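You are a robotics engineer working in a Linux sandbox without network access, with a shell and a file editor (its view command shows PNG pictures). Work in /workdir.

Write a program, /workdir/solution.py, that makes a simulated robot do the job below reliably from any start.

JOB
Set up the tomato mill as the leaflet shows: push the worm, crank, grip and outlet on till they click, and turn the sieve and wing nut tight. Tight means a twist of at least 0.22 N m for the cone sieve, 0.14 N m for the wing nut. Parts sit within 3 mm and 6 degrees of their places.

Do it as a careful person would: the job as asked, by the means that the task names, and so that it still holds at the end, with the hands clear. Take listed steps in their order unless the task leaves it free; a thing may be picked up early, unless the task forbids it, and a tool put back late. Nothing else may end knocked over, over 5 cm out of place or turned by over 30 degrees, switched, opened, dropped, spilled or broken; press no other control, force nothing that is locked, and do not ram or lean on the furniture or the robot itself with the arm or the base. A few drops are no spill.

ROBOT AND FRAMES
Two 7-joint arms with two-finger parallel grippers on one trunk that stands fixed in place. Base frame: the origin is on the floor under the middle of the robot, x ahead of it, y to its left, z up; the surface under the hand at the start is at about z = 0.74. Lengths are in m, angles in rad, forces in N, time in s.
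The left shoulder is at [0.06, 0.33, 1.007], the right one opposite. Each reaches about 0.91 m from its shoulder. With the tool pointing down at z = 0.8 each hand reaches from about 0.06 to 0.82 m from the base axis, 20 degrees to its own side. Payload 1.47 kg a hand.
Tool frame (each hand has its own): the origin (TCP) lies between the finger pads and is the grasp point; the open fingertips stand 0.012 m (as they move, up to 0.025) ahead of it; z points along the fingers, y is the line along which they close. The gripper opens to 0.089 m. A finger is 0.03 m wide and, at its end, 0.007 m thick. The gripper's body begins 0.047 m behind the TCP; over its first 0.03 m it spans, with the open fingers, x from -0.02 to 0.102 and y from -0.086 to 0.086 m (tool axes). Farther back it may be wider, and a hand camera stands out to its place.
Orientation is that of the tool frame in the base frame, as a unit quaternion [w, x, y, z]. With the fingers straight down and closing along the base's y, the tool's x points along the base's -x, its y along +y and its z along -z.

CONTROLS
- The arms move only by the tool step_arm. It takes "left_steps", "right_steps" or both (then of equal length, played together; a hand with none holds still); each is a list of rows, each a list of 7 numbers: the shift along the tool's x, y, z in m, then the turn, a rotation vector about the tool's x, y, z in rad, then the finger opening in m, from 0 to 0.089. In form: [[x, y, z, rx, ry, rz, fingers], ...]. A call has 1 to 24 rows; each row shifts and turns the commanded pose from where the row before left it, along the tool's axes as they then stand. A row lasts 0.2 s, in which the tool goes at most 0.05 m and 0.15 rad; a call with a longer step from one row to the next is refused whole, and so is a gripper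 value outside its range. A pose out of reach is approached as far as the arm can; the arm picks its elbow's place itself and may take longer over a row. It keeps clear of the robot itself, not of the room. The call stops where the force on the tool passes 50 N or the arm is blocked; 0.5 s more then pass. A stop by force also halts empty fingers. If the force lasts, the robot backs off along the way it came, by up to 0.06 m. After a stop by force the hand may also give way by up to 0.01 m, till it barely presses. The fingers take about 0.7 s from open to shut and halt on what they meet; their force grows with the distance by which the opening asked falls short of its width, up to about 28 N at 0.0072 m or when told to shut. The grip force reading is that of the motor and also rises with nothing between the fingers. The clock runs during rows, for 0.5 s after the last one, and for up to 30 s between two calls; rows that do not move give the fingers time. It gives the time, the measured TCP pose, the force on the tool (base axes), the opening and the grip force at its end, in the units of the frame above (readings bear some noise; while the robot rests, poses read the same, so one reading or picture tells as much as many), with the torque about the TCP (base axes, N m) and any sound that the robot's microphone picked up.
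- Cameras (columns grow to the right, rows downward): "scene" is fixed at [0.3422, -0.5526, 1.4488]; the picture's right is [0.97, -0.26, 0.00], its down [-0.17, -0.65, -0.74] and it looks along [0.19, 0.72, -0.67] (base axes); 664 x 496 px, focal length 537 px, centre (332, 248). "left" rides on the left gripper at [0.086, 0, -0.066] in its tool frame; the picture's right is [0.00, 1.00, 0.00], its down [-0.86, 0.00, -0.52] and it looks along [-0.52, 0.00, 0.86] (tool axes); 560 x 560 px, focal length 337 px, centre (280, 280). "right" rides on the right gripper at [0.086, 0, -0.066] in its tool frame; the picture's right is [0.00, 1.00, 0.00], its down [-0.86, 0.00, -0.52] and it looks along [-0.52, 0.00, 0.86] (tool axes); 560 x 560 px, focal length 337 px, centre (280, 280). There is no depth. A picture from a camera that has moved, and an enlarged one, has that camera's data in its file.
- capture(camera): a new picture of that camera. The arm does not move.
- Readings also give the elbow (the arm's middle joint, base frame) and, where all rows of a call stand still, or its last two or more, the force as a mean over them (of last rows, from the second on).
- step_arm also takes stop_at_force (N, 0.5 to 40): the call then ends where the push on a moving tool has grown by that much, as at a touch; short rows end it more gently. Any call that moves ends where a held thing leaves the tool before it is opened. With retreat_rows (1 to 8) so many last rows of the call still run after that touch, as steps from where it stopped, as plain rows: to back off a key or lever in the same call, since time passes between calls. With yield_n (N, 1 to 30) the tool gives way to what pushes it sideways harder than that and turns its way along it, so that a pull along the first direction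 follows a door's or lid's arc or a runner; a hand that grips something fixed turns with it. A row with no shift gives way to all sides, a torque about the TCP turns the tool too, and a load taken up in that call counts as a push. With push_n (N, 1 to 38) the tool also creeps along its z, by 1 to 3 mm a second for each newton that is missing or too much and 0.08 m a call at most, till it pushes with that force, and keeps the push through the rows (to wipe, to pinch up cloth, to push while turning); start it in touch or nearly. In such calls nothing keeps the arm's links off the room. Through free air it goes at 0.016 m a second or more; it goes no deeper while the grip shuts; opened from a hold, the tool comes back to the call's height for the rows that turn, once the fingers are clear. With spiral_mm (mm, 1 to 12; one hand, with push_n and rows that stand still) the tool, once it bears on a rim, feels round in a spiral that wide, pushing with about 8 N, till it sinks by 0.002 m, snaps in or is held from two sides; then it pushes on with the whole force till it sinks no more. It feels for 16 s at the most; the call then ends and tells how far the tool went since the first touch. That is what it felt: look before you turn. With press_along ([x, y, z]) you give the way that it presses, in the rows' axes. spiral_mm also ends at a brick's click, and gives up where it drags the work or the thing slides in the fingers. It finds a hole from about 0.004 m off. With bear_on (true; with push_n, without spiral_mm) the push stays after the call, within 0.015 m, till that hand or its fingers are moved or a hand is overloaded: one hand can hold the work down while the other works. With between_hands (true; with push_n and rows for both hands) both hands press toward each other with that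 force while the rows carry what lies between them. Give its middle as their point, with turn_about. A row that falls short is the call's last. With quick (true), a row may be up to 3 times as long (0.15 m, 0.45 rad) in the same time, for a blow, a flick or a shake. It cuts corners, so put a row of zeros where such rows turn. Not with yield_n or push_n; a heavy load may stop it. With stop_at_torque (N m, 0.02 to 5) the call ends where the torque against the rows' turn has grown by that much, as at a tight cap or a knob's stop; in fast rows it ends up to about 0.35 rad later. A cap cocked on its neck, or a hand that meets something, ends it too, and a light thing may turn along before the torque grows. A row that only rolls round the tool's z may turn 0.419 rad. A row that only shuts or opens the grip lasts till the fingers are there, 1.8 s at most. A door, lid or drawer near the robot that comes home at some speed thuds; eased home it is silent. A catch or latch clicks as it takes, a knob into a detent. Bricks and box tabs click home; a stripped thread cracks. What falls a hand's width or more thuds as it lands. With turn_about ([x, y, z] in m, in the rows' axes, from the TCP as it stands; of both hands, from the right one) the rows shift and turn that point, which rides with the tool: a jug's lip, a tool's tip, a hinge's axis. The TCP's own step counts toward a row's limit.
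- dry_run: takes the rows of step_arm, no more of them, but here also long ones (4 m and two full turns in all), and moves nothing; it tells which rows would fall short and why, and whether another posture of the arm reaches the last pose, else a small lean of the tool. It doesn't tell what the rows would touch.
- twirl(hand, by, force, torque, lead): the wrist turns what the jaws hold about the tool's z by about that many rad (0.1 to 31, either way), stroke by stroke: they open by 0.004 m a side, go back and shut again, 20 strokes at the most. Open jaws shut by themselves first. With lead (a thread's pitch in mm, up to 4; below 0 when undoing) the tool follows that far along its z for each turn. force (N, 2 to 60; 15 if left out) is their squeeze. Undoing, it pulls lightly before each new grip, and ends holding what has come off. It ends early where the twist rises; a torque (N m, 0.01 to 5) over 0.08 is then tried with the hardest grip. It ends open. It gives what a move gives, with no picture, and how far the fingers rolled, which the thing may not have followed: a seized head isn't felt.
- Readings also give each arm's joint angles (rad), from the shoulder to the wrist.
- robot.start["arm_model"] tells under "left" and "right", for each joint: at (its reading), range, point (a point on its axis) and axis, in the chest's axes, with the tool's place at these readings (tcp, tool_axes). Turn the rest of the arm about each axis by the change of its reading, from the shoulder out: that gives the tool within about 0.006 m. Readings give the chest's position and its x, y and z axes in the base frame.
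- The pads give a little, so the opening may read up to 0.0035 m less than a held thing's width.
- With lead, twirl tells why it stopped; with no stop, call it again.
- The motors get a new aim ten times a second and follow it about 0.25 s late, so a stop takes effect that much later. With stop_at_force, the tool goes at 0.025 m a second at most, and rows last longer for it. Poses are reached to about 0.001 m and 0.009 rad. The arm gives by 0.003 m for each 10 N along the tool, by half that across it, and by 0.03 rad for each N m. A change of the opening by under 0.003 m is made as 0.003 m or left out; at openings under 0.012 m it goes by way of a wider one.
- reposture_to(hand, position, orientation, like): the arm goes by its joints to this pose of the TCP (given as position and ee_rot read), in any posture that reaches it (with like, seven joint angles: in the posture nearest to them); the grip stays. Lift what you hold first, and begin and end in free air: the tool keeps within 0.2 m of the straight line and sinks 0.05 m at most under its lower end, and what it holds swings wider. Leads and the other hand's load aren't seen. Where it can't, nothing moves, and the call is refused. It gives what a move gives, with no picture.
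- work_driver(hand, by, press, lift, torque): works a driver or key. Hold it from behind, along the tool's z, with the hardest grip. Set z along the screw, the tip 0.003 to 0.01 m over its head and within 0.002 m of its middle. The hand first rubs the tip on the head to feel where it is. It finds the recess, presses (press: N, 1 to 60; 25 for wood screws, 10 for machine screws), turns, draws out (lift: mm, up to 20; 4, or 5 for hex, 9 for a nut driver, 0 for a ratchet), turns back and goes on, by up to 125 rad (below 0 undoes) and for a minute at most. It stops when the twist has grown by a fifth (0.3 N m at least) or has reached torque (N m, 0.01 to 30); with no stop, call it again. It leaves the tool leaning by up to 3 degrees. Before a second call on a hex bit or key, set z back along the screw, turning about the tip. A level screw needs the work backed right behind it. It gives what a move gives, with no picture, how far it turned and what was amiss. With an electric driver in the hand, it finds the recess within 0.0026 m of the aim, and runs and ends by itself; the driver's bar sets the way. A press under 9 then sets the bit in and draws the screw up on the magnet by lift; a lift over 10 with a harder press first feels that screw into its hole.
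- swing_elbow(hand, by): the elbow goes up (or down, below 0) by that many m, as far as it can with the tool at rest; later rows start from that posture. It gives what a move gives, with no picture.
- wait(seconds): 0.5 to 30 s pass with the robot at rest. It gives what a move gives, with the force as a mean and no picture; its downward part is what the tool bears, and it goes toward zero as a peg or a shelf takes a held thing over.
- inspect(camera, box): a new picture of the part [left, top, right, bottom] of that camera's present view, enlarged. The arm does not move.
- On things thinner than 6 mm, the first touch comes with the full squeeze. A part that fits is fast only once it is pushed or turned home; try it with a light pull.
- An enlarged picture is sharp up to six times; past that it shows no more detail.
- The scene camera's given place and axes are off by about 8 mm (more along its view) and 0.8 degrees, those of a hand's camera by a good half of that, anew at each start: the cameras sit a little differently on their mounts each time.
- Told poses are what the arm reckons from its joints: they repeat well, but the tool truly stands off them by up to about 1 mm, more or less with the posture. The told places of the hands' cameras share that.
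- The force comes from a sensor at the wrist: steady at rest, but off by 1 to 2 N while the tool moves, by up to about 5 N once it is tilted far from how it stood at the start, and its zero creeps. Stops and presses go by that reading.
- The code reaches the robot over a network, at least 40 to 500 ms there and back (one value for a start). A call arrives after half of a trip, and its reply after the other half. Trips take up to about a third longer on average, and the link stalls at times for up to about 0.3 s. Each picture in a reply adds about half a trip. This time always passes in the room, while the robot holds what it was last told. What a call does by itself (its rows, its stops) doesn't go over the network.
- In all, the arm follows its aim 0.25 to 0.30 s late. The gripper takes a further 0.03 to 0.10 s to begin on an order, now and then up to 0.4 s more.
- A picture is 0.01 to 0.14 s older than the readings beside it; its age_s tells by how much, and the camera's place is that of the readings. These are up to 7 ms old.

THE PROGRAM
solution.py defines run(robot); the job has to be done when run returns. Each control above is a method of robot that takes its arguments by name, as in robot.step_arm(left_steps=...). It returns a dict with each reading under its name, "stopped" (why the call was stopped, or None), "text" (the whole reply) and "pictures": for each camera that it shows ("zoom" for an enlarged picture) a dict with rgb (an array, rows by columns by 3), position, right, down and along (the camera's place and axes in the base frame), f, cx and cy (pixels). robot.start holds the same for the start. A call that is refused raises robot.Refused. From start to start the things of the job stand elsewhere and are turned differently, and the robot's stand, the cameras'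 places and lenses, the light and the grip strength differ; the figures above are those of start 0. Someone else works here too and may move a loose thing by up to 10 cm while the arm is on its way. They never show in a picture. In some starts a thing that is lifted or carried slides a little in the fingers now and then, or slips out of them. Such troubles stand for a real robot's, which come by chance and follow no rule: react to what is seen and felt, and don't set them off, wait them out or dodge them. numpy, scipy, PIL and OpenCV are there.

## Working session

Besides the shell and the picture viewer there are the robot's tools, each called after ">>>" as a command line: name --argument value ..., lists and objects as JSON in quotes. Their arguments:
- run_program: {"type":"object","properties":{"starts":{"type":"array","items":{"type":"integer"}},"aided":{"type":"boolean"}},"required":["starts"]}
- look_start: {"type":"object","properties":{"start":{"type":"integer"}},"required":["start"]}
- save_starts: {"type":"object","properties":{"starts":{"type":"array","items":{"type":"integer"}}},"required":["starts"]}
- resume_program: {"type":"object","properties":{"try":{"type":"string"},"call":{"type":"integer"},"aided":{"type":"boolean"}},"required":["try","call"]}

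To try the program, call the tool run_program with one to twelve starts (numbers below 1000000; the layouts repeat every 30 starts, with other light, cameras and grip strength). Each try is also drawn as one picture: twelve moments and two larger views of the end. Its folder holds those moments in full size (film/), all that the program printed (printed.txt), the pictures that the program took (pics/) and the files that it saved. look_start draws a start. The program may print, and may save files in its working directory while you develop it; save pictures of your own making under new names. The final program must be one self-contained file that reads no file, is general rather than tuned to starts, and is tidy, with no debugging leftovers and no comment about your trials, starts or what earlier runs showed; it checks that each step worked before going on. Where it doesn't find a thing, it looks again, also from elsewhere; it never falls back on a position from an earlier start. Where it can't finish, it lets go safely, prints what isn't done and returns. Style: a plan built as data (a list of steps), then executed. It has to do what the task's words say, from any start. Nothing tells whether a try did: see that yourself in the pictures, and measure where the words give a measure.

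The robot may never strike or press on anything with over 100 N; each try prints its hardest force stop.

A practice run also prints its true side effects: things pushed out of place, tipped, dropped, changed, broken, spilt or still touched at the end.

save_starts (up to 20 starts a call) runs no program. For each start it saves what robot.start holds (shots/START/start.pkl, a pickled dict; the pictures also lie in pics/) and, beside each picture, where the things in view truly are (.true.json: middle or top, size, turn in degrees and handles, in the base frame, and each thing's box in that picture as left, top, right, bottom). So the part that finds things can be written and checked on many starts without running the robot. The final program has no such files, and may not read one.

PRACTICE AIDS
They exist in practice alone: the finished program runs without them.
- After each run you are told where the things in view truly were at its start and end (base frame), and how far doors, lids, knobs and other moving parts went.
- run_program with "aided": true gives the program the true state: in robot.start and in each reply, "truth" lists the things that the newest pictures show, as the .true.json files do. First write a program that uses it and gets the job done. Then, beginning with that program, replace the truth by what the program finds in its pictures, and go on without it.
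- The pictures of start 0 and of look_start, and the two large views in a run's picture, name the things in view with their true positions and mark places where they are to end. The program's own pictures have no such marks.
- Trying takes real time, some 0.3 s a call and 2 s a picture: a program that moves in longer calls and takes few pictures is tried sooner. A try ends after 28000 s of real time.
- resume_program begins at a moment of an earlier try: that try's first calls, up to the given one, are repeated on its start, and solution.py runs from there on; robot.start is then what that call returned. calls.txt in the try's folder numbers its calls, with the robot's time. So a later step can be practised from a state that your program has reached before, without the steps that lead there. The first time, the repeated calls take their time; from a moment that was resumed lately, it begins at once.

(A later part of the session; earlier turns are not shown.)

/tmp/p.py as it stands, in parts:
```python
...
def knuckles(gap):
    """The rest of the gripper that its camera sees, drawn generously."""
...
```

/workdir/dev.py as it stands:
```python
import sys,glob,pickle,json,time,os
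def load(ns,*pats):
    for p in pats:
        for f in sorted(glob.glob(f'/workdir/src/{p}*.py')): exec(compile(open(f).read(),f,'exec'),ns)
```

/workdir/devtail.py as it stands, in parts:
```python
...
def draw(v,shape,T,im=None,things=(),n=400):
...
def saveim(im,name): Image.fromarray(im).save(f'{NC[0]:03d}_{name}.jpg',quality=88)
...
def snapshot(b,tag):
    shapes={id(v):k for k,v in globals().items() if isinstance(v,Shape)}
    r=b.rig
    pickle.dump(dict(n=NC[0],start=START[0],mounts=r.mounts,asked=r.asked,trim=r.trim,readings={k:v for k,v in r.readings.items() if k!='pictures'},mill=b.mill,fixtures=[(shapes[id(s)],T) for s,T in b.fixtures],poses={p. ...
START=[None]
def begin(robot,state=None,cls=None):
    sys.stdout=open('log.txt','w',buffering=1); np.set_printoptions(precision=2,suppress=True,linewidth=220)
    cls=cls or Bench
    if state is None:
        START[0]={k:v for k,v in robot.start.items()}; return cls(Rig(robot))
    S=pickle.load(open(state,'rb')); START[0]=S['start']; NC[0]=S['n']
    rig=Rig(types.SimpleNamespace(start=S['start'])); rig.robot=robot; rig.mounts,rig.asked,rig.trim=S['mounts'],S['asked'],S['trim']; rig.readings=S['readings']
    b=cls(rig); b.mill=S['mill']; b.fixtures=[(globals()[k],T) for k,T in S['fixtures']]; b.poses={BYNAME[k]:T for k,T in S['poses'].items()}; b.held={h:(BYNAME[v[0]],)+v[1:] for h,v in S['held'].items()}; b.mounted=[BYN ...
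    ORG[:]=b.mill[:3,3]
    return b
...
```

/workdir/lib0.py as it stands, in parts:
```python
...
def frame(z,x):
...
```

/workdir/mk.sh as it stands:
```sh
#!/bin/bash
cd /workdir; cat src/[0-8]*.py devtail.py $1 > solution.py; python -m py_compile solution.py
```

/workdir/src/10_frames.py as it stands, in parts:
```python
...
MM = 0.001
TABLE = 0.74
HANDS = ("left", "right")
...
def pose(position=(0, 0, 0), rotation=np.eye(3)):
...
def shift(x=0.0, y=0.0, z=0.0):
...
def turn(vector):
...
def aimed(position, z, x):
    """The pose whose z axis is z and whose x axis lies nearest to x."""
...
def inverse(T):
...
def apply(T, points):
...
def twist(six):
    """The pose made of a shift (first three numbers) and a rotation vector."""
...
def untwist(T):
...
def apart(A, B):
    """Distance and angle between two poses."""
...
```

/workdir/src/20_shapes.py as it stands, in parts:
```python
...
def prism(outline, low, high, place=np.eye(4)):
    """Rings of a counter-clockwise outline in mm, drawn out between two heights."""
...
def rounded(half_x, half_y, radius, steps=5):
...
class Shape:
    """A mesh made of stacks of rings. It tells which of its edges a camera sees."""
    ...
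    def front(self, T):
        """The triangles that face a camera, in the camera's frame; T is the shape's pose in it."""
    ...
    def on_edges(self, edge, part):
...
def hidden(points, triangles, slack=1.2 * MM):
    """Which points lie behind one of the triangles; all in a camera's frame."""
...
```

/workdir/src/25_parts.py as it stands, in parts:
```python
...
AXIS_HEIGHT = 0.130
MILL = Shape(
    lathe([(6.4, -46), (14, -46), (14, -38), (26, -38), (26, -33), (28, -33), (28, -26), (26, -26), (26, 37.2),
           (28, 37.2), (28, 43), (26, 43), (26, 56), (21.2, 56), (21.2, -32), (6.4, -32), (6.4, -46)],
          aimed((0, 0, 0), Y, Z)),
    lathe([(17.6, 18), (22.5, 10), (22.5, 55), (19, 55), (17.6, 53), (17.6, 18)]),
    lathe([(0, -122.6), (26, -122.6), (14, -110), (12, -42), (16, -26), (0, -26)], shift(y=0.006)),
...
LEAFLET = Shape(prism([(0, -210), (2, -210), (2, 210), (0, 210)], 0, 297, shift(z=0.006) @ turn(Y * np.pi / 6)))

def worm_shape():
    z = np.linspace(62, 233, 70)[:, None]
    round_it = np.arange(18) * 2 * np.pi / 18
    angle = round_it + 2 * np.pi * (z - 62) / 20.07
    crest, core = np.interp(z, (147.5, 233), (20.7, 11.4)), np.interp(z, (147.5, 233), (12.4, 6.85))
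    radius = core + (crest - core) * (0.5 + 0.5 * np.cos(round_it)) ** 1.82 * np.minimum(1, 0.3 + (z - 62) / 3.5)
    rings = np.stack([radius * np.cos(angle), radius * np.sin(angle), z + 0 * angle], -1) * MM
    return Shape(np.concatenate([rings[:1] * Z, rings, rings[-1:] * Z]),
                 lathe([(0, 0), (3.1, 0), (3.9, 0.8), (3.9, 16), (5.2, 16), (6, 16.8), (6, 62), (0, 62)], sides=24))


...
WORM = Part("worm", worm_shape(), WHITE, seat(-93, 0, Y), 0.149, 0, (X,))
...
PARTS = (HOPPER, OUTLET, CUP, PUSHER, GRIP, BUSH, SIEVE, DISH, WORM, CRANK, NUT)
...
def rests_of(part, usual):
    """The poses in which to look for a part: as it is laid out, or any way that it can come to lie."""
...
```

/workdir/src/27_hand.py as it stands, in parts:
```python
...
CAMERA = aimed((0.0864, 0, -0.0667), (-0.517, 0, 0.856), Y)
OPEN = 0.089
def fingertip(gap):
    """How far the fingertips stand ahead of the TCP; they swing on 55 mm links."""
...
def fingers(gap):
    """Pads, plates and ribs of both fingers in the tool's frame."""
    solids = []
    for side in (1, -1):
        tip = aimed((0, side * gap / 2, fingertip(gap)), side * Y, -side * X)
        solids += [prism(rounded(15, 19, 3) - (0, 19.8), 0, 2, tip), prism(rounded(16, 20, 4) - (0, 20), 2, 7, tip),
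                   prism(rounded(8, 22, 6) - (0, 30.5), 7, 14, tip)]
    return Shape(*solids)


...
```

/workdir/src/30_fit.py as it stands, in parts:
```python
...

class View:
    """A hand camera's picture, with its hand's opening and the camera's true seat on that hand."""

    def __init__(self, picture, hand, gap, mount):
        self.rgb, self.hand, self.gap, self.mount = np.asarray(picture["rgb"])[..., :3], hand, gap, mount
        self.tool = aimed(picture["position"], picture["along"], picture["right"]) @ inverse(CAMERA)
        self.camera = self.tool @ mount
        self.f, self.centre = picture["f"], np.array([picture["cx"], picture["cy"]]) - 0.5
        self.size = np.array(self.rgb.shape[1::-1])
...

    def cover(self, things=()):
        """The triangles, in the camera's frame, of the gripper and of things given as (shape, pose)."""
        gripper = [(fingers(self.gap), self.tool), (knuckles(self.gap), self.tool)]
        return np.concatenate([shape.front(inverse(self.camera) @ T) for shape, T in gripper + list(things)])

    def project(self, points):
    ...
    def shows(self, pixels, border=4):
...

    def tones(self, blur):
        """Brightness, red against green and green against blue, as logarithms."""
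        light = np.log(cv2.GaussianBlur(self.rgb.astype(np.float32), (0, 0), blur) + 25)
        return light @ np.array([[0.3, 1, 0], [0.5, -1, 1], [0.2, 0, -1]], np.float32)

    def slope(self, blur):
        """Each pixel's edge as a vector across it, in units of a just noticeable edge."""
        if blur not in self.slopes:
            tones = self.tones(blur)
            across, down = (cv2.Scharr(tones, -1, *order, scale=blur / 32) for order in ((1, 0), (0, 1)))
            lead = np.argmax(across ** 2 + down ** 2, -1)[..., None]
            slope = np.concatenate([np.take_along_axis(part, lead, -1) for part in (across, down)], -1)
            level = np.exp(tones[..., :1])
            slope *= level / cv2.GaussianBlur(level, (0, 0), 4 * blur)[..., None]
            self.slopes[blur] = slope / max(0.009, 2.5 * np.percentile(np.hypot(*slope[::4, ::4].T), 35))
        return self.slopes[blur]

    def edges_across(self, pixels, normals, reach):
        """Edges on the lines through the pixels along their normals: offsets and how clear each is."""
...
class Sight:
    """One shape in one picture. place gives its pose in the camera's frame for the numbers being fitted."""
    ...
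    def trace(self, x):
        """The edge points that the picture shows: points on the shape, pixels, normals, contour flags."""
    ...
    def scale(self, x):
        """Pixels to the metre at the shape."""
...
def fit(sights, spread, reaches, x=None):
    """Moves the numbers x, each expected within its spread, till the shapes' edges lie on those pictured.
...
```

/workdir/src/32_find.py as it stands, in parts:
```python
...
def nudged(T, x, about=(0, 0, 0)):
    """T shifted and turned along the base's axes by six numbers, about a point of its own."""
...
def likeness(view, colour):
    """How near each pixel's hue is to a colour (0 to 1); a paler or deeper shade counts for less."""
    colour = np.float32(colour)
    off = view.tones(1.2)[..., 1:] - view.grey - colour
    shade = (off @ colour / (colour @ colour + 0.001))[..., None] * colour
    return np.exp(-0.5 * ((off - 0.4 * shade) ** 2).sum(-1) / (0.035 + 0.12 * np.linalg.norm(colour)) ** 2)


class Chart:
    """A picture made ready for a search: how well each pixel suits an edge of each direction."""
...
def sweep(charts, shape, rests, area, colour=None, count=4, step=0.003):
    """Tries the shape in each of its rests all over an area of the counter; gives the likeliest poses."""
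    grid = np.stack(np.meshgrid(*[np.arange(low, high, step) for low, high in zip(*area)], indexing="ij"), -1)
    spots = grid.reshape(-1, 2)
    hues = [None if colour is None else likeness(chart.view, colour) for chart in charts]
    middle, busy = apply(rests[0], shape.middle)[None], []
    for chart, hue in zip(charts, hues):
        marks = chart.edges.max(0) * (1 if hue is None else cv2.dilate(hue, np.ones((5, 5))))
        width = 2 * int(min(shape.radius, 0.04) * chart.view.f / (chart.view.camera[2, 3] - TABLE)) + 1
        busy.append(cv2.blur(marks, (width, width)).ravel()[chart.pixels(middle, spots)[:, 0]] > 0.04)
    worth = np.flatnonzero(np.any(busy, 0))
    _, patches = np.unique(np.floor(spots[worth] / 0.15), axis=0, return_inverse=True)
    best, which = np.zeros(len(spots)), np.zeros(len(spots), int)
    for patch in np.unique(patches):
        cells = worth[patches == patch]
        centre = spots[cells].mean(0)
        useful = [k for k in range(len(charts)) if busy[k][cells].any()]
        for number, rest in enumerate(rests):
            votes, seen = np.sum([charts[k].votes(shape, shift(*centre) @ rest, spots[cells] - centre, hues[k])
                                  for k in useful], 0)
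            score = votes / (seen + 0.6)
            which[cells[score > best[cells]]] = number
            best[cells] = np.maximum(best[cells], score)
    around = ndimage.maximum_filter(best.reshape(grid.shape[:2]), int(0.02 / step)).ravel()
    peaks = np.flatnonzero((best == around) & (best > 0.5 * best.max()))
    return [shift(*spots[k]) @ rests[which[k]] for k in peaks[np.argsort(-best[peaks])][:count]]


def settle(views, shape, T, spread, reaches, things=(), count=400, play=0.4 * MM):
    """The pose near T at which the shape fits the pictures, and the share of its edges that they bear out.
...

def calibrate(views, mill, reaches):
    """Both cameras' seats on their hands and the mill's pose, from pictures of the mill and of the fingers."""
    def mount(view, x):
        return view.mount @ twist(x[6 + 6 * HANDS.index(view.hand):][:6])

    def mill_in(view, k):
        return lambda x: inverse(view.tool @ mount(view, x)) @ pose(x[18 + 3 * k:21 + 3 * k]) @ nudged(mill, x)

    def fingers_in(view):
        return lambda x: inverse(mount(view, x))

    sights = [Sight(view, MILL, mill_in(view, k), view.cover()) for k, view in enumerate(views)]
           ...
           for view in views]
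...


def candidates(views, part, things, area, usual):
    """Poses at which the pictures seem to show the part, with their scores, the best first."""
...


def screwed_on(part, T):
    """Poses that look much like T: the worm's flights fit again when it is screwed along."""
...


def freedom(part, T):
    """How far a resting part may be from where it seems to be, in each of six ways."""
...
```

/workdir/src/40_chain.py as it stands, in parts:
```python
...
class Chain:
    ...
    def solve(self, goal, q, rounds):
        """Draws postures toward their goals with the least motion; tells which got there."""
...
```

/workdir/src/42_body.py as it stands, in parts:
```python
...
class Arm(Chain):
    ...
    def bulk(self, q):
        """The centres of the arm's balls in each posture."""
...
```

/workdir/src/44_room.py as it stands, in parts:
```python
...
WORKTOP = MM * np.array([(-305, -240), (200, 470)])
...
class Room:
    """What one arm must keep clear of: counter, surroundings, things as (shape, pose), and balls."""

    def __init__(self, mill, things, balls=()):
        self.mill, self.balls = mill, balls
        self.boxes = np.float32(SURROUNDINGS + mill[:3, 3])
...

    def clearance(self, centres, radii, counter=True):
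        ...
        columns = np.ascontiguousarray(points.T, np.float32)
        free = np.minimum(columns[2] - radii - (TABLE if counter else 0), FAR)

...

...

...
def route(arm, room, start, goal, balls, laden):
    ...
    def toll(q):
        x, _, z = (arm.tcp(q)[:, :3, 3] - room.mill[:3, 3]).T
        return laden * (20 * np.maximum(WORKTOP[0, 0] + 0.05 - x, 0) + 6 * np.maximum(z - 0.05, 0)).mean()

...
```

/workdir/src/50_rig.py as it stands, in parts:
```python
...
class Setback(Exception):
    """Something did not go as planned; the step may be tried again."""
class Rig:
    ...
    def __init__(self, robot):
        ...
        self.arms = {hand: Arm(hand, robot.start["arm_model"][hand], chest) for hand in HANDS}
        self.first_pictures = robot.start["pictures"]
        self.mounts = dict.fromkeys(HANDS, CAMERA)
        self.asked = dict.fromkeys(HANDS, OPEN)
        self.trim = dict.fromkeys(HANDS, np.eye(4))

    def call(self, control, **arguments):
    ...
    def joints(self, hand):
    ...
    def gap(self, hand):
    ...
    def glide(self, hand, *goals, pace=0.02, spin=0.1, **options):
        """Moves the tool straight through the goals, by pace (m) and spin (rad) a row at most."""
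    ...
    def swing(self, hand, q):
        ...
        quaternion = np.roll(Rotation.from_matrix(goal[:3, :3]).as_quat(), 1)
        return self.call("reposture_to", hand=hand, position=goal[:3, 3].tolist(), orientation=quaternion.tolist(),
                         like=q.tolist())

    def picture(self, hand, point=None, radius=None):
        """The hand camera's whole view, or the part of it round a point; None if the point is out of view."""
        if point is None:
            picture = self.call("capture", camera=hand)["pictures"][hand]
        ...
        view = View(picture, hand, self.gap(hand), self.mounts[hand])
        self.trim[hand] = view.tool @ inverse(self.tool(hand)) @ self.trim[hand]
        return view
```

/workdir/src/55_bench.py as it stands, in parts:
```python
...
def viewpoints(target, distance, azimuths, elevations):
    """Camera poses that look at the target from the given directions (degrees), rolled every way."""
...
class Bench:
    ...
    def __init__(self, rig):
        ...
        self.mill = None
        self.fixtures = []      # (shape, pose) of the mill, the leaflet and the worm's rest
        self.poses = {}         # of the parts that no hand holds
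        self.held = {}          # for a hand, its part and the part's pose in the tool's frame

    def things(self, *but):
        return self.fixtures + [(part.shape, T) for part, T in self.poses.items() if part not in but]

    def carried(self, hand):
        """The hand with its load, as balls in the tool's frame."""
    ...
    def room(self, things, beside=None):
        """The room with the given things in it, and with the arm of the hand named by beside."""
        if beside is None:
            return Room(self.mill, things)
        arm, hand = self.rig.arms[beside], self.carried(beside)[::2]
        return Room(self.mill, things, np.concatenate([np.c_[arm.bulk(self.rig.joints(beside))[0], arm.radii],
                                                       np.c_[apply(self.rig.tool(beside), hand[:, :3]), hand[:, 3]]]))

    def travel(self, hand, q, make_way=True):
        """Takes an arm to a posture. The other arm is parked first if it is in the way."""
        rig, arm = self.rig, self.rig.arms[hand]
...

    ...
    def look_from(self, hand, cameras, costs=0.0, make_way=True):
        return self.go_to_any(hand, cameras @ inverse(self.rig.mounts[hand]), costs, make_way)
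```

View /workdir/v/m1.png

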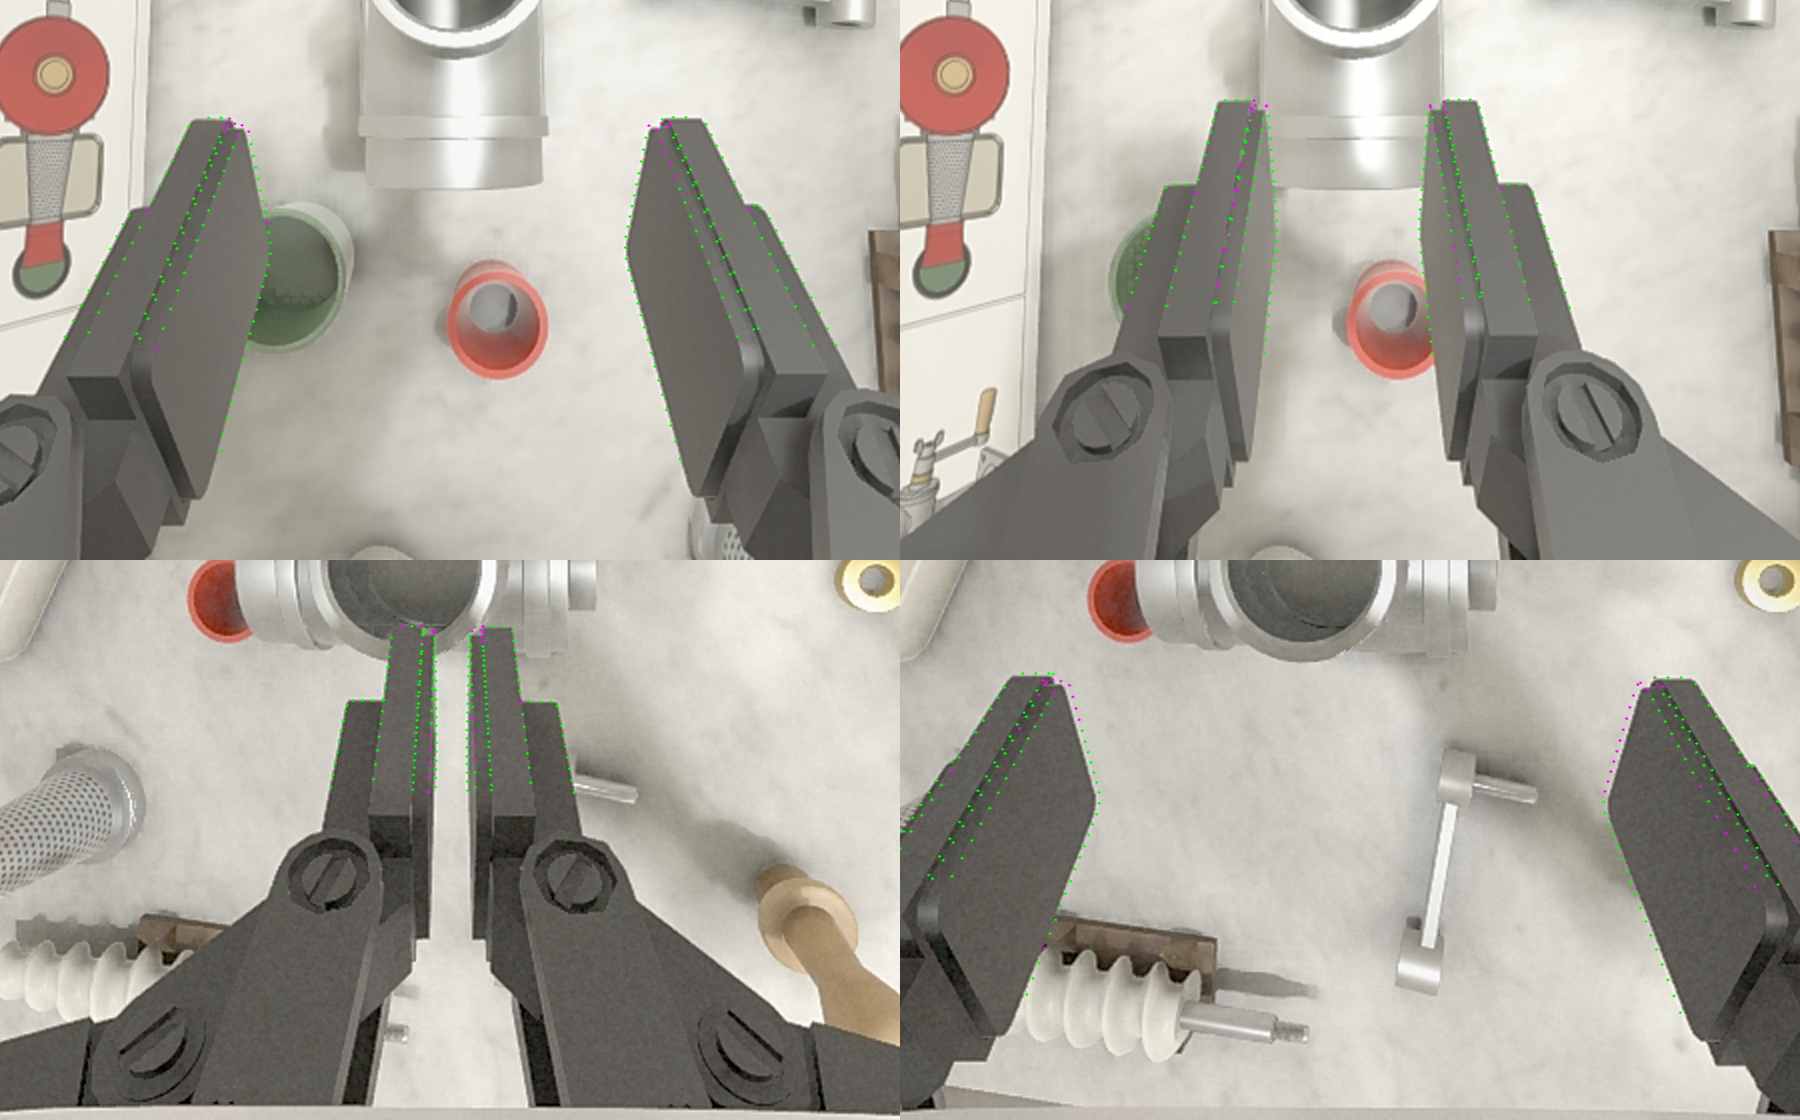

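```bash
cd /workdir && cat > df.py <<'E'
from dv import *
np.set_printoptions(precision=2)
def dimfit(build,d0,items,sp_extra=(),reaches=(2,1.5,1,.7,.5,.5),dsig=1.0,count=900):
    """items: (view, kwargs, place(xe), cover)"""
    names=list(d0); nd=len(names); sp=np.r_[np.full(nd,dsig),sp_extra]; x=np.zeros(len(sp)); E=np.eye(len(x))
    for reach in reaches:
        terms=[]; cache={}
        for v,kw,place,cov in items:
            key=str(kw)
            if key not in cache: cache[key]=[build(**kw,**{k:d0[k]+(x+e)[j] for j,k in enumerate(names)}) for e in [0]+list(E[:nd]*1e-5)]
            s0,*sh=cache[key]
            s=Sight(v,s0,lambda x:place(x[nd:]),cov,count); pts,px,n,c=s.trace(x)
            if len(pts)<5: continue
            mv=[(v.project(apply(s.place(x),b.on_edges(*s.marks)))-px)/1e-5 for b in sh]+[(v.project(apply(s.place(x+e*1e-6),pts))-px)/1e-6 for e in E[nd:]]
            J=(np.array(mv)*n).sum(-1).T*sp; sc=s.scale(x); w=max(2,reach*MM*sc); f,cl,rk=v.edges_across(px,n,w)
            terms.append((J,f,cl*rk,w,np.where(c,1,.5)/(1+(.4*MM*sc)**2)))
        step=np.zeros(len(x))
        for nar in np.geomspace(.7,.25,12):
            M,b=np.eye(len(x)),-x/sp
            for J,f,cl,w,tr in terms:
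                near=cl*np.exp(-.5*((f-(J@step)[:,None])/(nar*w))**2); t=near.sum(1); wt=tr/(t+.3)
                M+=J.T@(J*(wt*t)[:,None]); b+=J.T@(wt*(near*f).sum(1))
            step=np.linalg.solve(M,b)
        x+=step*sp
    d={k:round(float(d0[k]+x[j]),2) for j,k in enumerate(names)}; print(build.__name__,d)
    return d,x[nd:]
Shape.surface=lambda s,c:None
E
cat > c3.py <<'E'
from df import *
D=pickle.load(open('runs/006_start0/views.pkl','rb')); REF=pickle.load(open('ref0.pkl','rb'))
def fing(gap,y0,pw,pz,pr,y1,w,z,r,y2,rw,rz,rr,y3,e):
    out=[]
    for s in(1,-1):
        P=aimed([0,s*gap/2,fingertip(gap)+e*MM*(gap/OPEN)**2],s*Y,-s*X)
        out+=[prism(rounded(pw,19,pr)+[0,-pz-19],y0,y1,P),prism(rounded(w,20,r)+[0,-z-20],y1,y2,P),prism(rounded(rw,22,rr)+[0,-rz-22],y2,y3,P)]
    return Shape(*out)
for hs in (['left'],['right'],HANDS):
    V=[View(p,h,g,REF[h]) for i,(h,t,p,g) in enumerate(D) if t in('fing','full') and h in hs]
    dimfit(fing,dict(y0=0,pw=15,pz=.8,pr=3,y1=2,w=16,z=0,r=4,y2=7,rw=8,rz=8.5,rr=6,y3=14,e=0),[(v,dict(gap=v.gap),lambda x,v=v:inverse(v.mount),knuckles(v.gap).front(inverse(v.mount))) for v in V])
E
python c3.py
```

```text
fing {'y0': 0.16, 'pw': 14.73, 'pz': 1.43, 'pr': 3.02, 'y1': 2.21, 'w': 15.94, 'z': 0.09, 'r': 4.08, 'y2': 7.11, 'rw': 8.06, 'rz': 8.57, 'rr': 5.81, 'y3': 13.98, 'e': -0.24}
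fing {'y0': 0.27, 'pw': 14.78, 'pz': 1.51, 'pr': 3.01, 'y1': 2.28, 'w': 16.13, 'z': 0.39, 'r': 3.91, 'y2': 7.12, 'rw': 8.39, 'rz': 8.93, 'rr': 5.91, 'y3': 13.95, 'e': -0.34}
fing {'y0': 0.21, 'pw': 14.75, 'pz': 1.5, 'pr': 3.0, 'y1': 2.24, 'w': 16.04, 'z': 0.32, 'r': 3.91, 'y2': 7.12, 'rw': 8.22, 'rz': 8.8, 'rr': 5.77, 'y3': 13.97, 'e': -0.27}
```

```bash
cd /workdir && cat > ed.py <<'E'
def sub(f,*pairs):
    f='/workdir/'+f; s=open(f).read()
    for a,b in zip(pairs[::2],pairs[1::2]):
        assert s.count(a)==1,(f,s.count(a),a)
        s=s.replace(a,b)
    open(f,'w').write(s)
def span(f,a,b,new):
    f='/workdir/'+f; s=open(f).read(); i=s.index(a); j=s.index(b,i+1) if b else len(s)
    open(f,'w').write(s[:i]+new+s[j:])
E
python - <<'E'
from ed import *
span('src/27_hand.py','        solids += [prism(rounded(15','    return Shape(*solids)','''        solids += [prism(rounded(14.75, 19, 3) - (0, 20.75), 0.2, 2.2, tip),
                   prism(rounded(16, 20, 4) - (0, 20.55), 2.2, 7.1, tip),
                   prism(rounded(8.2, 22, 5.8) - (0, 31), 7.1, 14, tip)]
''')
span('src/30_fit.py','class View','    def cover','''def tones(rgb, blur):
    """Brightness, red against green and green against blue, as logarithms."""
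    light = np.log(cv2.GaussianBlur(np.float32(rgb[..., :3]), (0, 0), blur) + 25)
    return light @ np.float32([[0.3, 1, 0], [0.5, -1, 1], [0.2, 0, -1]])


class Eye:
    """A hand's camera: its true seat on the hand, its arm's standing error, and its colour cast."""

    def __init__(self, picture):
        self.mount, self.offset = CAMERA, np.zeros(3)
        self.grey = np.median(tones(picture["rgb"], 2)[::8, ::8, 1:], (0, 1))
        self.f, self.centre, self.size = picture["f"], (picture["cx"], picture["cy"]), min(picture["rgb"].shape[:2])


class View:
    """A hand camera's picture, with the opening that its hand had."""

    def __init__(self, picture, eye, gap):
        self.rgb, self.eye, self.gap = picture["rgb"], eye, gap
        self.told = aimed(picture["position"], picture["along"], picture["right"]) @ inverse(CAMERA)
        self.f, self.centre = picture["f"], np.array([picture["cx"], picture["cy"]]) - 0.5
        self.size = np.array(self.rgb.shape[1::-1])
        self.slopes = {}

    @property
    def tool(self):
        return pose(self.eye.offset) @ self.told

    @property
    def camera(self):
        return self.tool @ self.eye.mount

''')
span('src/30_fit.py','    def tones(self','    def slope','')
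sub('src/30_fit.py','''            tones = self.tones(blur)
            across, down = (cv2.Scharr(tones,''','''            soft = tones(self.rgb, blur)
            across, down = (cv2.Scharr(soft,''','np.exp(tones[..., :1])','np.exp(soft[..., :1])')
sub('src/32_find.py','view.tones(1.2)[..., 1:] - view.grey','tones(view.rgb, 1.2)[..., 1:] - view.eye.grey')
span('src/32_find.py','def calibrate','def candidates','''def calibrate(eyes, views, mill, reaches):
    """Sets both eyes right by pictures of the mill and of their own fingers; gives the mill's pose."""
    def own_numbers(eye, x):
        return x[6 + 9 * eyes.index(eye):][:9]

    def fingers_in(view):
        return lambda x: inverse(view.eye.mount @ twist(own_numbers(view.eye, x)[:6]))

    def mill_in(view, k):
        to_tool, to_camera = inverse(view.tool), fingers_in(view)
        return lambda x: (to_camera(x) @ to_tool @ pose(x[24 + 3 * k:][:3] - own_numbers(view.eye, x)[6:])
                          @ nudged(mill, x))

    sights = [Sight(view, MILL, mill_in(view, k), view.cover()) for k, view in enumerate(views)]
    own = [Sight(view, fingers(view.gap), fingers_in(view), knuckles(view.gap).front(inverse(view.eye.mount)))
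           for view in views]
    spread = MM * np.r_[10, 10, 0.01, 0.01, 0.01, 10, np.tile((4, 4, 8, 10, 10, 10, 0.6, 0.6, 0.6), 2),
                        np.full(3 * len(views), 0.3)]
    x, _ = fit(own, spread, [reach / 2 for reach in reaches if reach > 2])
    x, _ = fit(sights + own, spread, reaches, x)
    for eye in eyes:
        eye.mount, eye.offset = eye.mount @ twist(own_numbers(eye, x)[:6]), eye.offset + own_numbers(eye, x)[6:]
    return nudged(mill, x)


''')
span('src/32_find.py','def candidates','def screwed_on','''def examine(views, part, guess, things, reaches):
    """Fits a resting part near a guess; gives a score from its edges and colour, and its pose."""
    fits = [settle(views, part.shape, start, freedom(part, start), reaches, things, 300)
            for start in screwed_on(part, guess)]
    T, support = max(fits, key=lambda entry: entry[1])
    hues = []
    for view in views:
        dots = apply(inverse(view.camera) @ T, part.shape.dots)
        pixels = view.project(dots)
        column, row = pixels[view.shows(pixels) & ~hidden(dots, view.cover(things))].astype(int).T
        hues += list(likeness(view, part.colour)[row, column])
    return support * min(1, 0.3 + 1.4 * sum(hues) / (len(hues) + 1)), T


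def candidates(views, part, things, area, usual):
    """Poses at which the pictures seem to show the part, with their scores, the best first."""
    guesses = sweep([Chart(view, things) for view in views], part.shape, rests_of(part, usual), area, part.colour)
    return sorted((examine(views, part, guess, things, (5, 3, 2)) for guess in guesses), key=lambda entry: -entry[0])


''')
sub('src/32_find.py','int(0.02 / step)','int(max(0.02, min(shape.radius, 0.06)) / step)')
sub('src/50_rig.py','''        self.first_pictures = robot.start["pictures"]
        self.mounts = dict.fromkeys(HANDS, CAMERA)
''','''        self.eyes = {hand: Eye(robot.start["pictures"][hand]) for hand in HANDS}
''','goal[:3, 3].tolist(), orientation=quaternion.tolist(),\n                         like=q.tolist())','(goal[:3, 3] - self.eyes[hand].offset).tolist(),\n                         orientation=quaternion.tolist(), like=q.tolist())')
span('src/50_rig.py','        if point is None:','        self.trim[hand] = view','''        eye = self.eyes[hand]
        if point is None:
            picture = self.call("capture", camera=hand)["pictures"][hand]
        else:
            x, y, z = apply(inverse(self.tool(hand) @ eye.mount), point)
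            middle = np.array([x, y]) / max(z, 0.01) * eye.f + eye.centre
            half = int(np.clip(radius / max(z, 0.01) * eye.f, eye.size / 12, eye.size / 2))
            if (np.abs(middle - eye.size / 2) > (eye.size + half) / 2).any():
                return None
            left, top = np.clip(middle - half, 0, eye.size - 2 * half).astype(int).tolist()
            reply = self.call("inspect", camera=hand, box=[left, top, left + 2 * half, top + 2 * half])
            picture = reply["pictures"]["zoom"]
        view = View(picture, eye, self.gap(hand))
''')
sub('src/44_room.py','''    def __init__(self, mill, things, balls=()):
        self.mill, self.balls = mill, balls''','''    def __init__(self, mill, floor, things, balls=()):
        self.mill, self.floor, self.balls = mill, floor, balls''','(TABLE if counter else 0)','(self.floor if counter else 0)',
'''        return laden * (20 * np.maximum(WORKTOP[0, 0] + 0.05 - x, 0) + 6 * np.maximum(z - 0.05, 0)).mean()''',
'''        risk = 20 * np.maximum(WORKTOP[0, 0] + 0.05 - x, 0) + 6 * np.maximum(z - 0.05, 0)
        return np.mean(risk if laden else 6 * np.maximum(0.05 - z, 0))''')
span('src/55_bench.py','        if beside is None','    def travel','''        if beside is None:
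            return Room(self.mill, self.floor, things)
        arm, hand = self.rig.arms[beside], self.carried(beside)[::2]
        balls = np.concatenate([np.c_[arm.bulk(self.rig.joints(beside))[0], arm.radii],
                                np.c_[apply(self.rig.tool(beside), hand[:, :3]), hand[:, 3]]])
        return Room(self.mill, self.floor, things, balls)

''')
sub('src/55_bench.py','self.rig.mounts[hand]','self.rig.eyes[hand].mount','''        self.fixtures = []''','''        self.floor = TABLE + 0.12    # the arms stay above this until the parts are found
        self.fixtures = []''','''in the tool's frame

    def things''','''in the tool's frame
        self.mounted = []

    def things''')
sub('src/25_parts.py','\n\n\ndef worm_shape','\nWORM_REST = Shape(prism(rounded(50, 24, 1, 2) - (11, 0), 0, 21))\n\n\ndef worm_shape')
sub('devtail.py','mounts=r.mounts','eyes={h:e.__dict__ for h,e in r.eyes.items()}',"rig.mounts,rig.asked,rig.trim=S['mounts'],","[rig.eyes[h].__dict__.update(S['eyes'][h]) for h in HANDS]; rig.asked,rig.trim=",'cls or Bench',"cls or globals().get('Fitter',Lookout)")
E
cat > src/60_look.py <<'E'
# ---------------------------------------------------------------- looking

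SURE = 0.42     # the score from which a close picture counts as showing a part


class Lookout(Bench):
    """Finds the mill and the parts with the hand cameras."""

    def survey(self):
        rig = self.rig
        views = [View(rig.readings["pictures"][hand], rig.eyes[hand], rig.gap(hand)) for hand in HANDS]
        self.find_mill(views)
        close = []
        for hand, azimuths in (("right", (255, 185)), ("left", (105, 175))):
            for azimuth in azimuths:
                cameras = viewpoints(self.mill[:3, 3], 0.26, (azimuth - 10, azimuth + 10), (45, 55))
                rolled = cameras[:, :3, 0] @ rig.tool(hand)[:3, 1]
                self.look_from(hand, cameras, np.abs(rolled))
                close += [rig.picture(hand), rig.picture(hand, self.mill[:3, 3], 0.075)]
        views = [self.overview(hand, -0.09, y) for hand, y in zip(HANDS, (0.27, -0.08))]
        self.mill = calibrate(list(rig.eyes.values()), close + views, self.mill, (4, 2, 1, 0.7))
        self.fixtures[0] = MILL, self.mill
        for part in PARTS:
            self.spot(part, views + close[::4], HANDS, usual=True)
        for part in PARTS:
            if part not in self.poses:
                self.search(part)
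        worm = self.poses[WORM]
        self.fixtures.append((WORM_REST, aimed((*apply(worm, WORM.shape.middle)[:2], TABLE), Z, worm[:3, 2])))
        self.floor = TABLE

    def find_mill(self, views):
        """Finds the mill and its leaflet. If the pictures don't show the mill, the hands turn for others."""
        rig = self.rig
        for _ in range(4):
            fits = [settle(views, MILL, guess, (0.01, 0.01, 0.001, 1e-4, 1e-4, 0.01), (12, 8, 6, 4, 3, 2), play=0.005)
                    for view in views
                    for guess in sweep([Chart(view, ())], MILL, [shift(z=TABLE + AXIS_HEIGHT)],
                                       ((0.35, -0.4), (0.9, 0.6)), count=2)]
            mill, support = max(fits, key=lambda entry: entry[1], default=(None, 0))
            if support > 0.32:
                break
            for hand in HANDS:
                rig.glide(hand, rig.tool(hand) @ turn(0.5 * Z * np.sign(rig.joints(hand)[6])))
            views = [rig.picture(hand) for hand in HANDS]
        else:
            raise Setback("the mill is nowhere to be seen")
        self.mill = calibrate(list(rig.eyes.values()), views, mill, (14, 10, 7, 5, 3, 2, 1))
        self.fixtures = [(MILL, self.mill)]
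        guesses = sweep([Chart(view, self.fixtures) for view in views], LEAFLET,
                        [shift(z=TABLE) @ turn(Z * yaw) for yaw in np.arange(-0.15, 0.16, 0.015)],
                        self.mill[:2, 3] + ((0.07, -0.1), (0.24, 0.25)), count=6)
        fits = [settle(views, LEAFLET, guess, (0.01, 0.01, 0.001, 1e-4, 0.01, 0.05), (10, 6, 4, 2), self.fixtures)
                for guess in guesses]
        self.fixtures += [(LEAFLET, T) for T, _ in sorted(fits, key=lambda entry: -entry[1])[:1]]

    def overview(self, hand, x, y, make_way=True):
        """A picture of the counter from high above a place, given in the mill's frame."""
        self.look_from(hand, viewpoints(apply(self.mill, (x, y, -AXIS_HEIGHT)), 0.42, (180,), (70, 80, 90)),
                       np.repeat((0.4, 0.1, 0), 12), make_way)
        return self.rig.picture(hand)

    def close_look(self, hand, part, guess):
        """Fits a resting part in an enlarged picture; gives its score and pose."""
        view = self.rig.picture(hand, apply(guess, part.shape.middle), part.shape.radius + 0.015)
        if view is None:
            return 0.0, guess
        return examine([view], part, guess, self.things(part), (4, 2.5, 1.5, 1, 0.7))

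    def spot(self, part, views, hands, usual):
        """Seeks the part in pictures, and has one of the hands confirm it from where that stands."""
        for score, guess in candidates(views, part, self.things(part), self.mill[:2, 3] + WORKTOP, usual):
            for hand in sorted(hands, key=lambda hand: apart(self.rig.tool(hand), guess)[0]) * (score > 0.2):
                close_score, T = self.close_look(hand, part, guess)
                if close_score > SURE:
                    self.poses[part] = T
                    return True
        return False

    def search(self, part, near=None):
        """Looks for a part from several places, first near the given point."""
        self.poses.pop(part, None)
        places = [(-0.15, -0.08), (-0.15, 0.25), (0.06, -0.1), (0.06, 0.2), (-0.2, 0.08), (0.0, 0.35)]
        if near is not None:
            x, y, _ = apply(inverse(self.mill), near)
            first = np.clip((x, y), (-0.2, -0.15), (0.04, 0.33))
            places = [first] + sorted(places, key=lambda place: np.linalg.norm(place - first))
        for x, y in places:
            hand = "left" if self.mill[1, 3] + y > 0.1 else "right"
            try:
                view = self.overview(hand, x, y)
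            except Setback:
                continue
            if self.spot(part, [view], [hand], usual=True) or self.spot(part, [view], [hand], usual=False):
                return
        raise Setback(f"the {part.name} is nowhere to be seen")


E
sed -i 's/\* (score > 0.2):/* bool(score > 0.2):/' src/60_look.py
cat >> devtail.py <<'E'
_cl=Lookout.close_look
def _cl2(self,hand,part,guess):
    s,T=_cl(self,hand,part,guess); r=self.rig
    P('close_look',hand,part.name,round(float(s),2),(apply(T,part.shape.middle))*1000,'moved',np.array(apart(T,guess))*(1000,57.3))
    if 'zoom' in r.readings['pictures']: saveim(draw(View(r.readings['pictures']['zoom'],r.eyes[hand],r.gap(hand)),part.shape,T,things=self.things(part)),'look_'+part.name.replace(' ',''))
    return s,T
Lookout.close_look=_cl2
E
cat > e2.py <<'E'
def run(robot):
    b=begin(robot); b.survey(); P(untwist(b.mill)*1000,[(untwist(inverse(CAMERA)@e.mount)*1000,e.offset*1000) for e in b.rig.eyes.values()]); snapshot(b,'surveyed')
E
./mk.sh e2.py
```

```text
(no output)
```

>>> run_program --starts '[0]' --aided true

```text
start 0: the program crashed; ended at 268 s after 90 calls; force stops 0; side effects: none; picture: runs/007_start0/film.png
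truly, at the start (base frame, m): brass bush middle [0.642, -0.152, 0.745], turned -152.0 degrees; red hopper middle [0.436, 0.39, 0.778], turned 28.0 degrees; beech pusher middle [0.498, -0.118, 0.796], turned 177.0 degrees; sauce dish middle [0.657, 0.298, 0.758], turned 63.0 degrees; skin cup middle [0.721, 0.121, 0.763], turned 150.0 degrees; white worm middle [0.431, 0.171, 0.766], turned 88.0 degrees; cone sieve middle [0.515, 0.238, 0.794], turned 110.0 degrees; skin outlet middle [0.631, 0.141, 0.759], turned -26.0 degrees; mill crank middle [0.501, -0.019, 0.752], turned -9.0 degrees; wing nut middle [0.377, -0.178, 0.753], turned 72.0 degrees; crank grip middle [0.706, -0.129, 0.768], turned -20.0 degrees; oak stave middle [0.545, -0.249, 0.801], turned -180.0 degrees; worm rest middle [0.43, 0.16, 0.751], turned -92.0 degrees
truly, at the end (base frame, m): brass bush middle [0.642, -0.152, 0.745], turned -152.0 degrees; red hopper middle [0.436, 0.39, 0.778], turned 28.0 degrees; beech pusher middle [0.498, -0.118, 0.796], turned 177.0 degrees; sauce dish middle [0.657, 0.298, 0.758], turned 63.0 degrees; skin cup middle [0.721, 0.121, 0.763], turned 150.0 degrees; white worm middle [0.431, 0.171, 0.766], turned 88.0 degrees; cone sieve middle [0.515, 0.238, 0.794], turned 110.0 degrees; skin outlet middle [0.631, 0.141, 0.759], turned -26.0 degrees; mill crank middle [0.501, -0.019, 0.752], turned -9.0 degrees; wing nut middle [0.377, -0.178, 0.753], turned 72.0 degrees; crank grip middle [0.706, -0.129, 0.768], turned -20.0 degrees; worm rest middle [0.43, 0.16, 0.751], turned -92.0 degrees; tomato mill leaflet middle [0.889, 0.179, 0.873], turned -88.0 degrees; oak stave middle [0.545, -0.249, 0.801], turned -180.0 degrees; oak stave middle [0.585, -0.249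, 0.801], turned -180.0 degrees; oak stave middle [0.625, -0.249, 0.801], turned -180.0 degrees
Traceback (most recent call last):
  File "solution.py", line 1352, in run
    b=begin(robot); b.survey(); P(untwist(b.mill)*1000,[(untwist(inverse(CAMERA)@e.mount)*1000,e.offset*1000) for e in b.rig.eyes.values()]); snapshot(b,'surveyed')
                    ~~~~~~~~^^
  File "solution.py", line 1227, in survey
    self.search(part)
    ~~~~~~~~~~~^^^^^^
  File "solution.py", line 1296, in search
    raise Setback(f"the {part.name} is nowhere to be seen")
<run_path>.Setback: the worm is nowhere to be seen
```

```bash
cd /workdir && cat > lg <<'E'
#!/bin/bash
d=$(ls -d /workdir/runs/${1:-*}* | tail -1); echo $d; sed -e 's/[a-z]* joints allow a turn about the tool.s z of: \[[^]]*\]//' -e "s/{'seconds': 0.5}//" $d/log.txt | cut -c1-${2:-330}
E
chmod +x lg; ./lg | grep -v wait
```

```text
/workdir/runs/007_start0
    1 t=6.0 reposture_to l  p=[ 364.3  210.2 1199.6] F=[ 0.1 -0.1  0.2] M=[0.03 0.01 0.  ] g=88.9/0.0 dq 0.02  
    2 t=7.6 reposture_to l  p=[ 319.6  348.6 1099.3] F=[ 0.  -0.2  0.2] M=[0.02 0.   0.  ] g=88.9/0.0 dq 0.06  
    4 t=11.6 reposture_to r  p=[617.8 -93.7 980.7] F=[ 0.3 -1.2 -0.4] M=[0.16 0.09 0.08] g=88.9/0.0 dq 0.01  
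    8 t=15.9 reposture_to r  p=[ 566.4    25.71 1006.8 ] F=[ 0.3 -0.1  0. ] M=[0.01 0.05 0.02] g=88.9/0.0 dq 0.05  
    12 t=19.7 reposture_to r  p=[ 319.25 -401.45 1158.47] F=[ 0.3 -0.3  0. ] M=[0.05 0.05 0.  ] g=88.9/0.0 dq 0.02  
    14 t=27.4 reposture_to l  p=[ 628.2  112.7 1014.3] F=[ 0.1 -0.1  0.4] M=[ 0.04 -0.01 -0.01] g=88.9/0.1 dq 0.01  
    18 t=30.8 reposture_to l  p=[570.82  75.06 958.53] F=[0.2 0.2 0. ] M=[-0.04  0.02  0.01] g=88.9/0.1 dq 0.01  
    19 t=32.5 reposture_to l  p=[540.87 -25.25 996.66] F=[-0.4  0.  -0.6] M=[ 0.04 -0.09 -0.03] g=88.9/0.0 dq 0.01  
    23 t=35.9 reposture_to l  p=[ 560.89  248.54 1070.63] F=[0.4 0.5 0.1] M=[-0.04  0.05  0.03] g=88.9/0.0 dq 0.01  
    26 t=39.5 reposture_to r  p=[ 560.57  -98.67 1056.93] F=[ 0.2 -1.2 -0.4] M=[0.19 0.06 0.02] g=88.9/0.0 dq 0.01  
[ 29] close_look left hopper 0.84 [435.95 389.41 777.42] moved [0.44 0.  ]
[ 30] close_look left outlet 0.87 [631.75 139.64 758.86] moved [0.69 0.  ]
[ 31] close_look left cup 0.76 [721.51 119.83 762.82] moved [0.7 0. ]
[ 32] close_look right pusher 0.78 [ 497.54 -119.08  796.06] moved [0.3 0. ]
[ 33] close_look right grip 0.86 [ 705.77 -130.47  768.4 ] moved [0.43 0.  ]
[ 34] close_look right bush 0.87 [ 642.48 -153.52  744.65] moved [0.33 0.  ]
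[ 35] close_look left sieve 0.78 [514.75 237.57 794.51] moved [0.07 0.  ]
[ 36] close_look left dish 0.58 [658.11 297.3  757.79] moved [0.31 0.08]
[ 37] close_look right worm 0.4 [430.86 168.61 766.43] moved [0.24 0.25]
[ 38] close_look left worm 0.34 [431.39 180.72 766.23] moved [ 12.25 143.71]
[ 39] close_look left worm 0.21 [430.55 226.85 762.49] moved [ 12.24 143.97]
[ 40] close_look right worm 0.24 [429.75 221.64 764.05] moved [17.5  36.26]
[ 41] close_look right crank 0.72 [501.05 -19.6  751.66] moved [0.92 2.76]
[ 42] close_look right wing nut 0.0 [ 376.55 -178.28  752.48] moved [0. 0.]
[ 42] close_look left wing nut 0.0 [ 376.55 -178.28  752.48] moved [0. 0.]
[ 43] close_look right wing nut 0.24 [424.72  65.36 752.25] moved [1.72 3.19]
[ 44] close_look left wing nut 0.22 [425.11  70.15 752.26] moved [3.1  1.21]
[ 45] close_look right wing nut 0.0 [ 371.27 -210.48  752.49] moved [0. 0.]
[ 45] close_look left wing nut 0.0 [ 371.27 -210.48  752.49] moved [0. 0.]
[ 46] close_look left wing nut 0.2 [456.85 207.07 752.46] moved [1.71 3.05]
[ 47] close_look right wing nut 0.23 [455.14 206.74 752.47] moved [0.32 5.43]
    48 t=135.1 reposture_to r  p=[ 500.36  -97.52 1056.28] F=[ 0.2 -0.5 -0.1] M=[0.09 0.04 0.02] g=88.9/0.0 dq 0.02  
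[ 51] close_look right worm 0.36 [430.62 166.66 765.92] moved [0.26 0.79]
[ 52] close_look right worm 0.22 [434.99 221.48 765.58] moved [ 12.75 143.43]
[ 53] close_look right worm 0.2 [431.23 227.23 765.01] moved [19.52 36.33]
[ 54] close_look right worm 0.25 [430.04 142.05 767.36] moved [24.2  72.29]
[ 55] close_look right worm 0.37 [430.31 169.74 763.65] moved [0.9  0.53]
[ 56] close_look right worm 0.22 [432.2  205.36 761.31] moved [25.42 73.33]
[ 57] close_look right worm 0.18 [409.35 319.38 761.98] moved [2.19 1.21]
    58 t=160.2 reposture_to l  p=[ 520.17  234.64 1069.78] F=[0.1 0.  0.8] M=[-0.04 -0.02  0.  ] g=88.9/0.0 dq 0.01  
[ 61] close_look left worm 0.34 [431.22 178.68 765.37] moved [  5.87 108.2 ]
[ 62] close_look left worm 0.28 [432.32 192.84 765.3 ] moved [24.21 71.89]
[ 63] close_look left worm 0.35 [430.96 178.3  763.94] moved [  6.26 107.86]
[ 64] close_look left worm 0.38 [430.95 170.6  764.43] moved [  6.24 107.71]
    65 t=182.3 reposture_to r  p=[ 691.95 -114.08 1056.95] F=[-0.2 -0.4 -0.2] M=[0.07 0.   0.02] g=88.9/0.1 dq 0.01  
    68 t=198.8 reposture_to l  p=[ 675.74  198.88 1069.59] F=[-0.5  0.1  0.5] M=[-0.03 -0.03 -0.03] g=88.9/0.1 dq 0.04  
[ 71] close_look left worm 0.38 [429.89 177.26 765.83] moved [ 11.76 143.9 ]
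[ 72] close_look left worm 0.34 [430.97 175.29 767.4 ] moved [ 13.4  107.85]
[ 73] close_look left worm 0.34 [429.02 177.28 764.55] moved [ 17.65 144.03]
    74 t=221.8 reposture_to l  p=[ 524.22  266.1  1148.2 ] F=[-0.7 -0.2  0.2] M=[ 0.05 -0.09  0.  ] g=88.9/0.0 dq 0.01  
    75 t=223.4 reposture_to l  p=[ 325.89  327.29 1125.36] F=[-0.2 -0.2  0.9] M=[ 0.04 -0.04  0.  ] g=88.9/0.1 dq 0.00  
    76 t=224.4 reposture_to l  p=[ 320.56  349.91 1100.36] F=[-0.2 -0.5  0.6] M=[ 0.08 -0.04  0.  ] g=88.9/0.0 dq 0.02  
    78 t=228.1 reposture_to r  p=[ 469.08   67.03 1057.41] F=[-0.2 -0.3  0. ] M=[ 0.06  0.   -0.01] g=88.9/0.1 dq 0.00  
[ 81] close_look right worm 0.25 [431.31 173.88 765.3 ] moved [ 12.62 143.53]
[ 82] close_look right worm 0.34 [431.21 173.34 764.49] moved [  6.28 108.  ]
    83 t=246.6 reposture_to l  p=[ 616.38  348.18 1069.38] F=[-0.6 -0.3  0.5] M=[ 0.03 -0.05  0.  ] g=88.9/0.1 dq 0.07  
[ 86] close_look left worm 0.33 [430.32 167.19 766.05] moved [  6.57 108.23]
[ 87] close_look left worm 0.14 [363.59  95.62 766.14] moved [ 15.66 144.  ]
[ 88] close_look left worm 0.35 [429.72 166.66 764.98] moved [ 11.52 143.87]
[ 89] close_look left worm 0.15 [422.91  47.71 762.12] moved [25.42 36.26]
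[ 90] close_look left worm 0.15 [352.44  85.1  761.72] moved [19.87 35.98]
```

```bash
cd /workdir && d=runs/007_start0; python mont.py v/m1.png 3 1 $d/037*.jpg $d/038*.jpg $d/051*.jpg $d/061*.jpg $d/036*.jpg $d/081*.jpg
```

```text
(no output)
```

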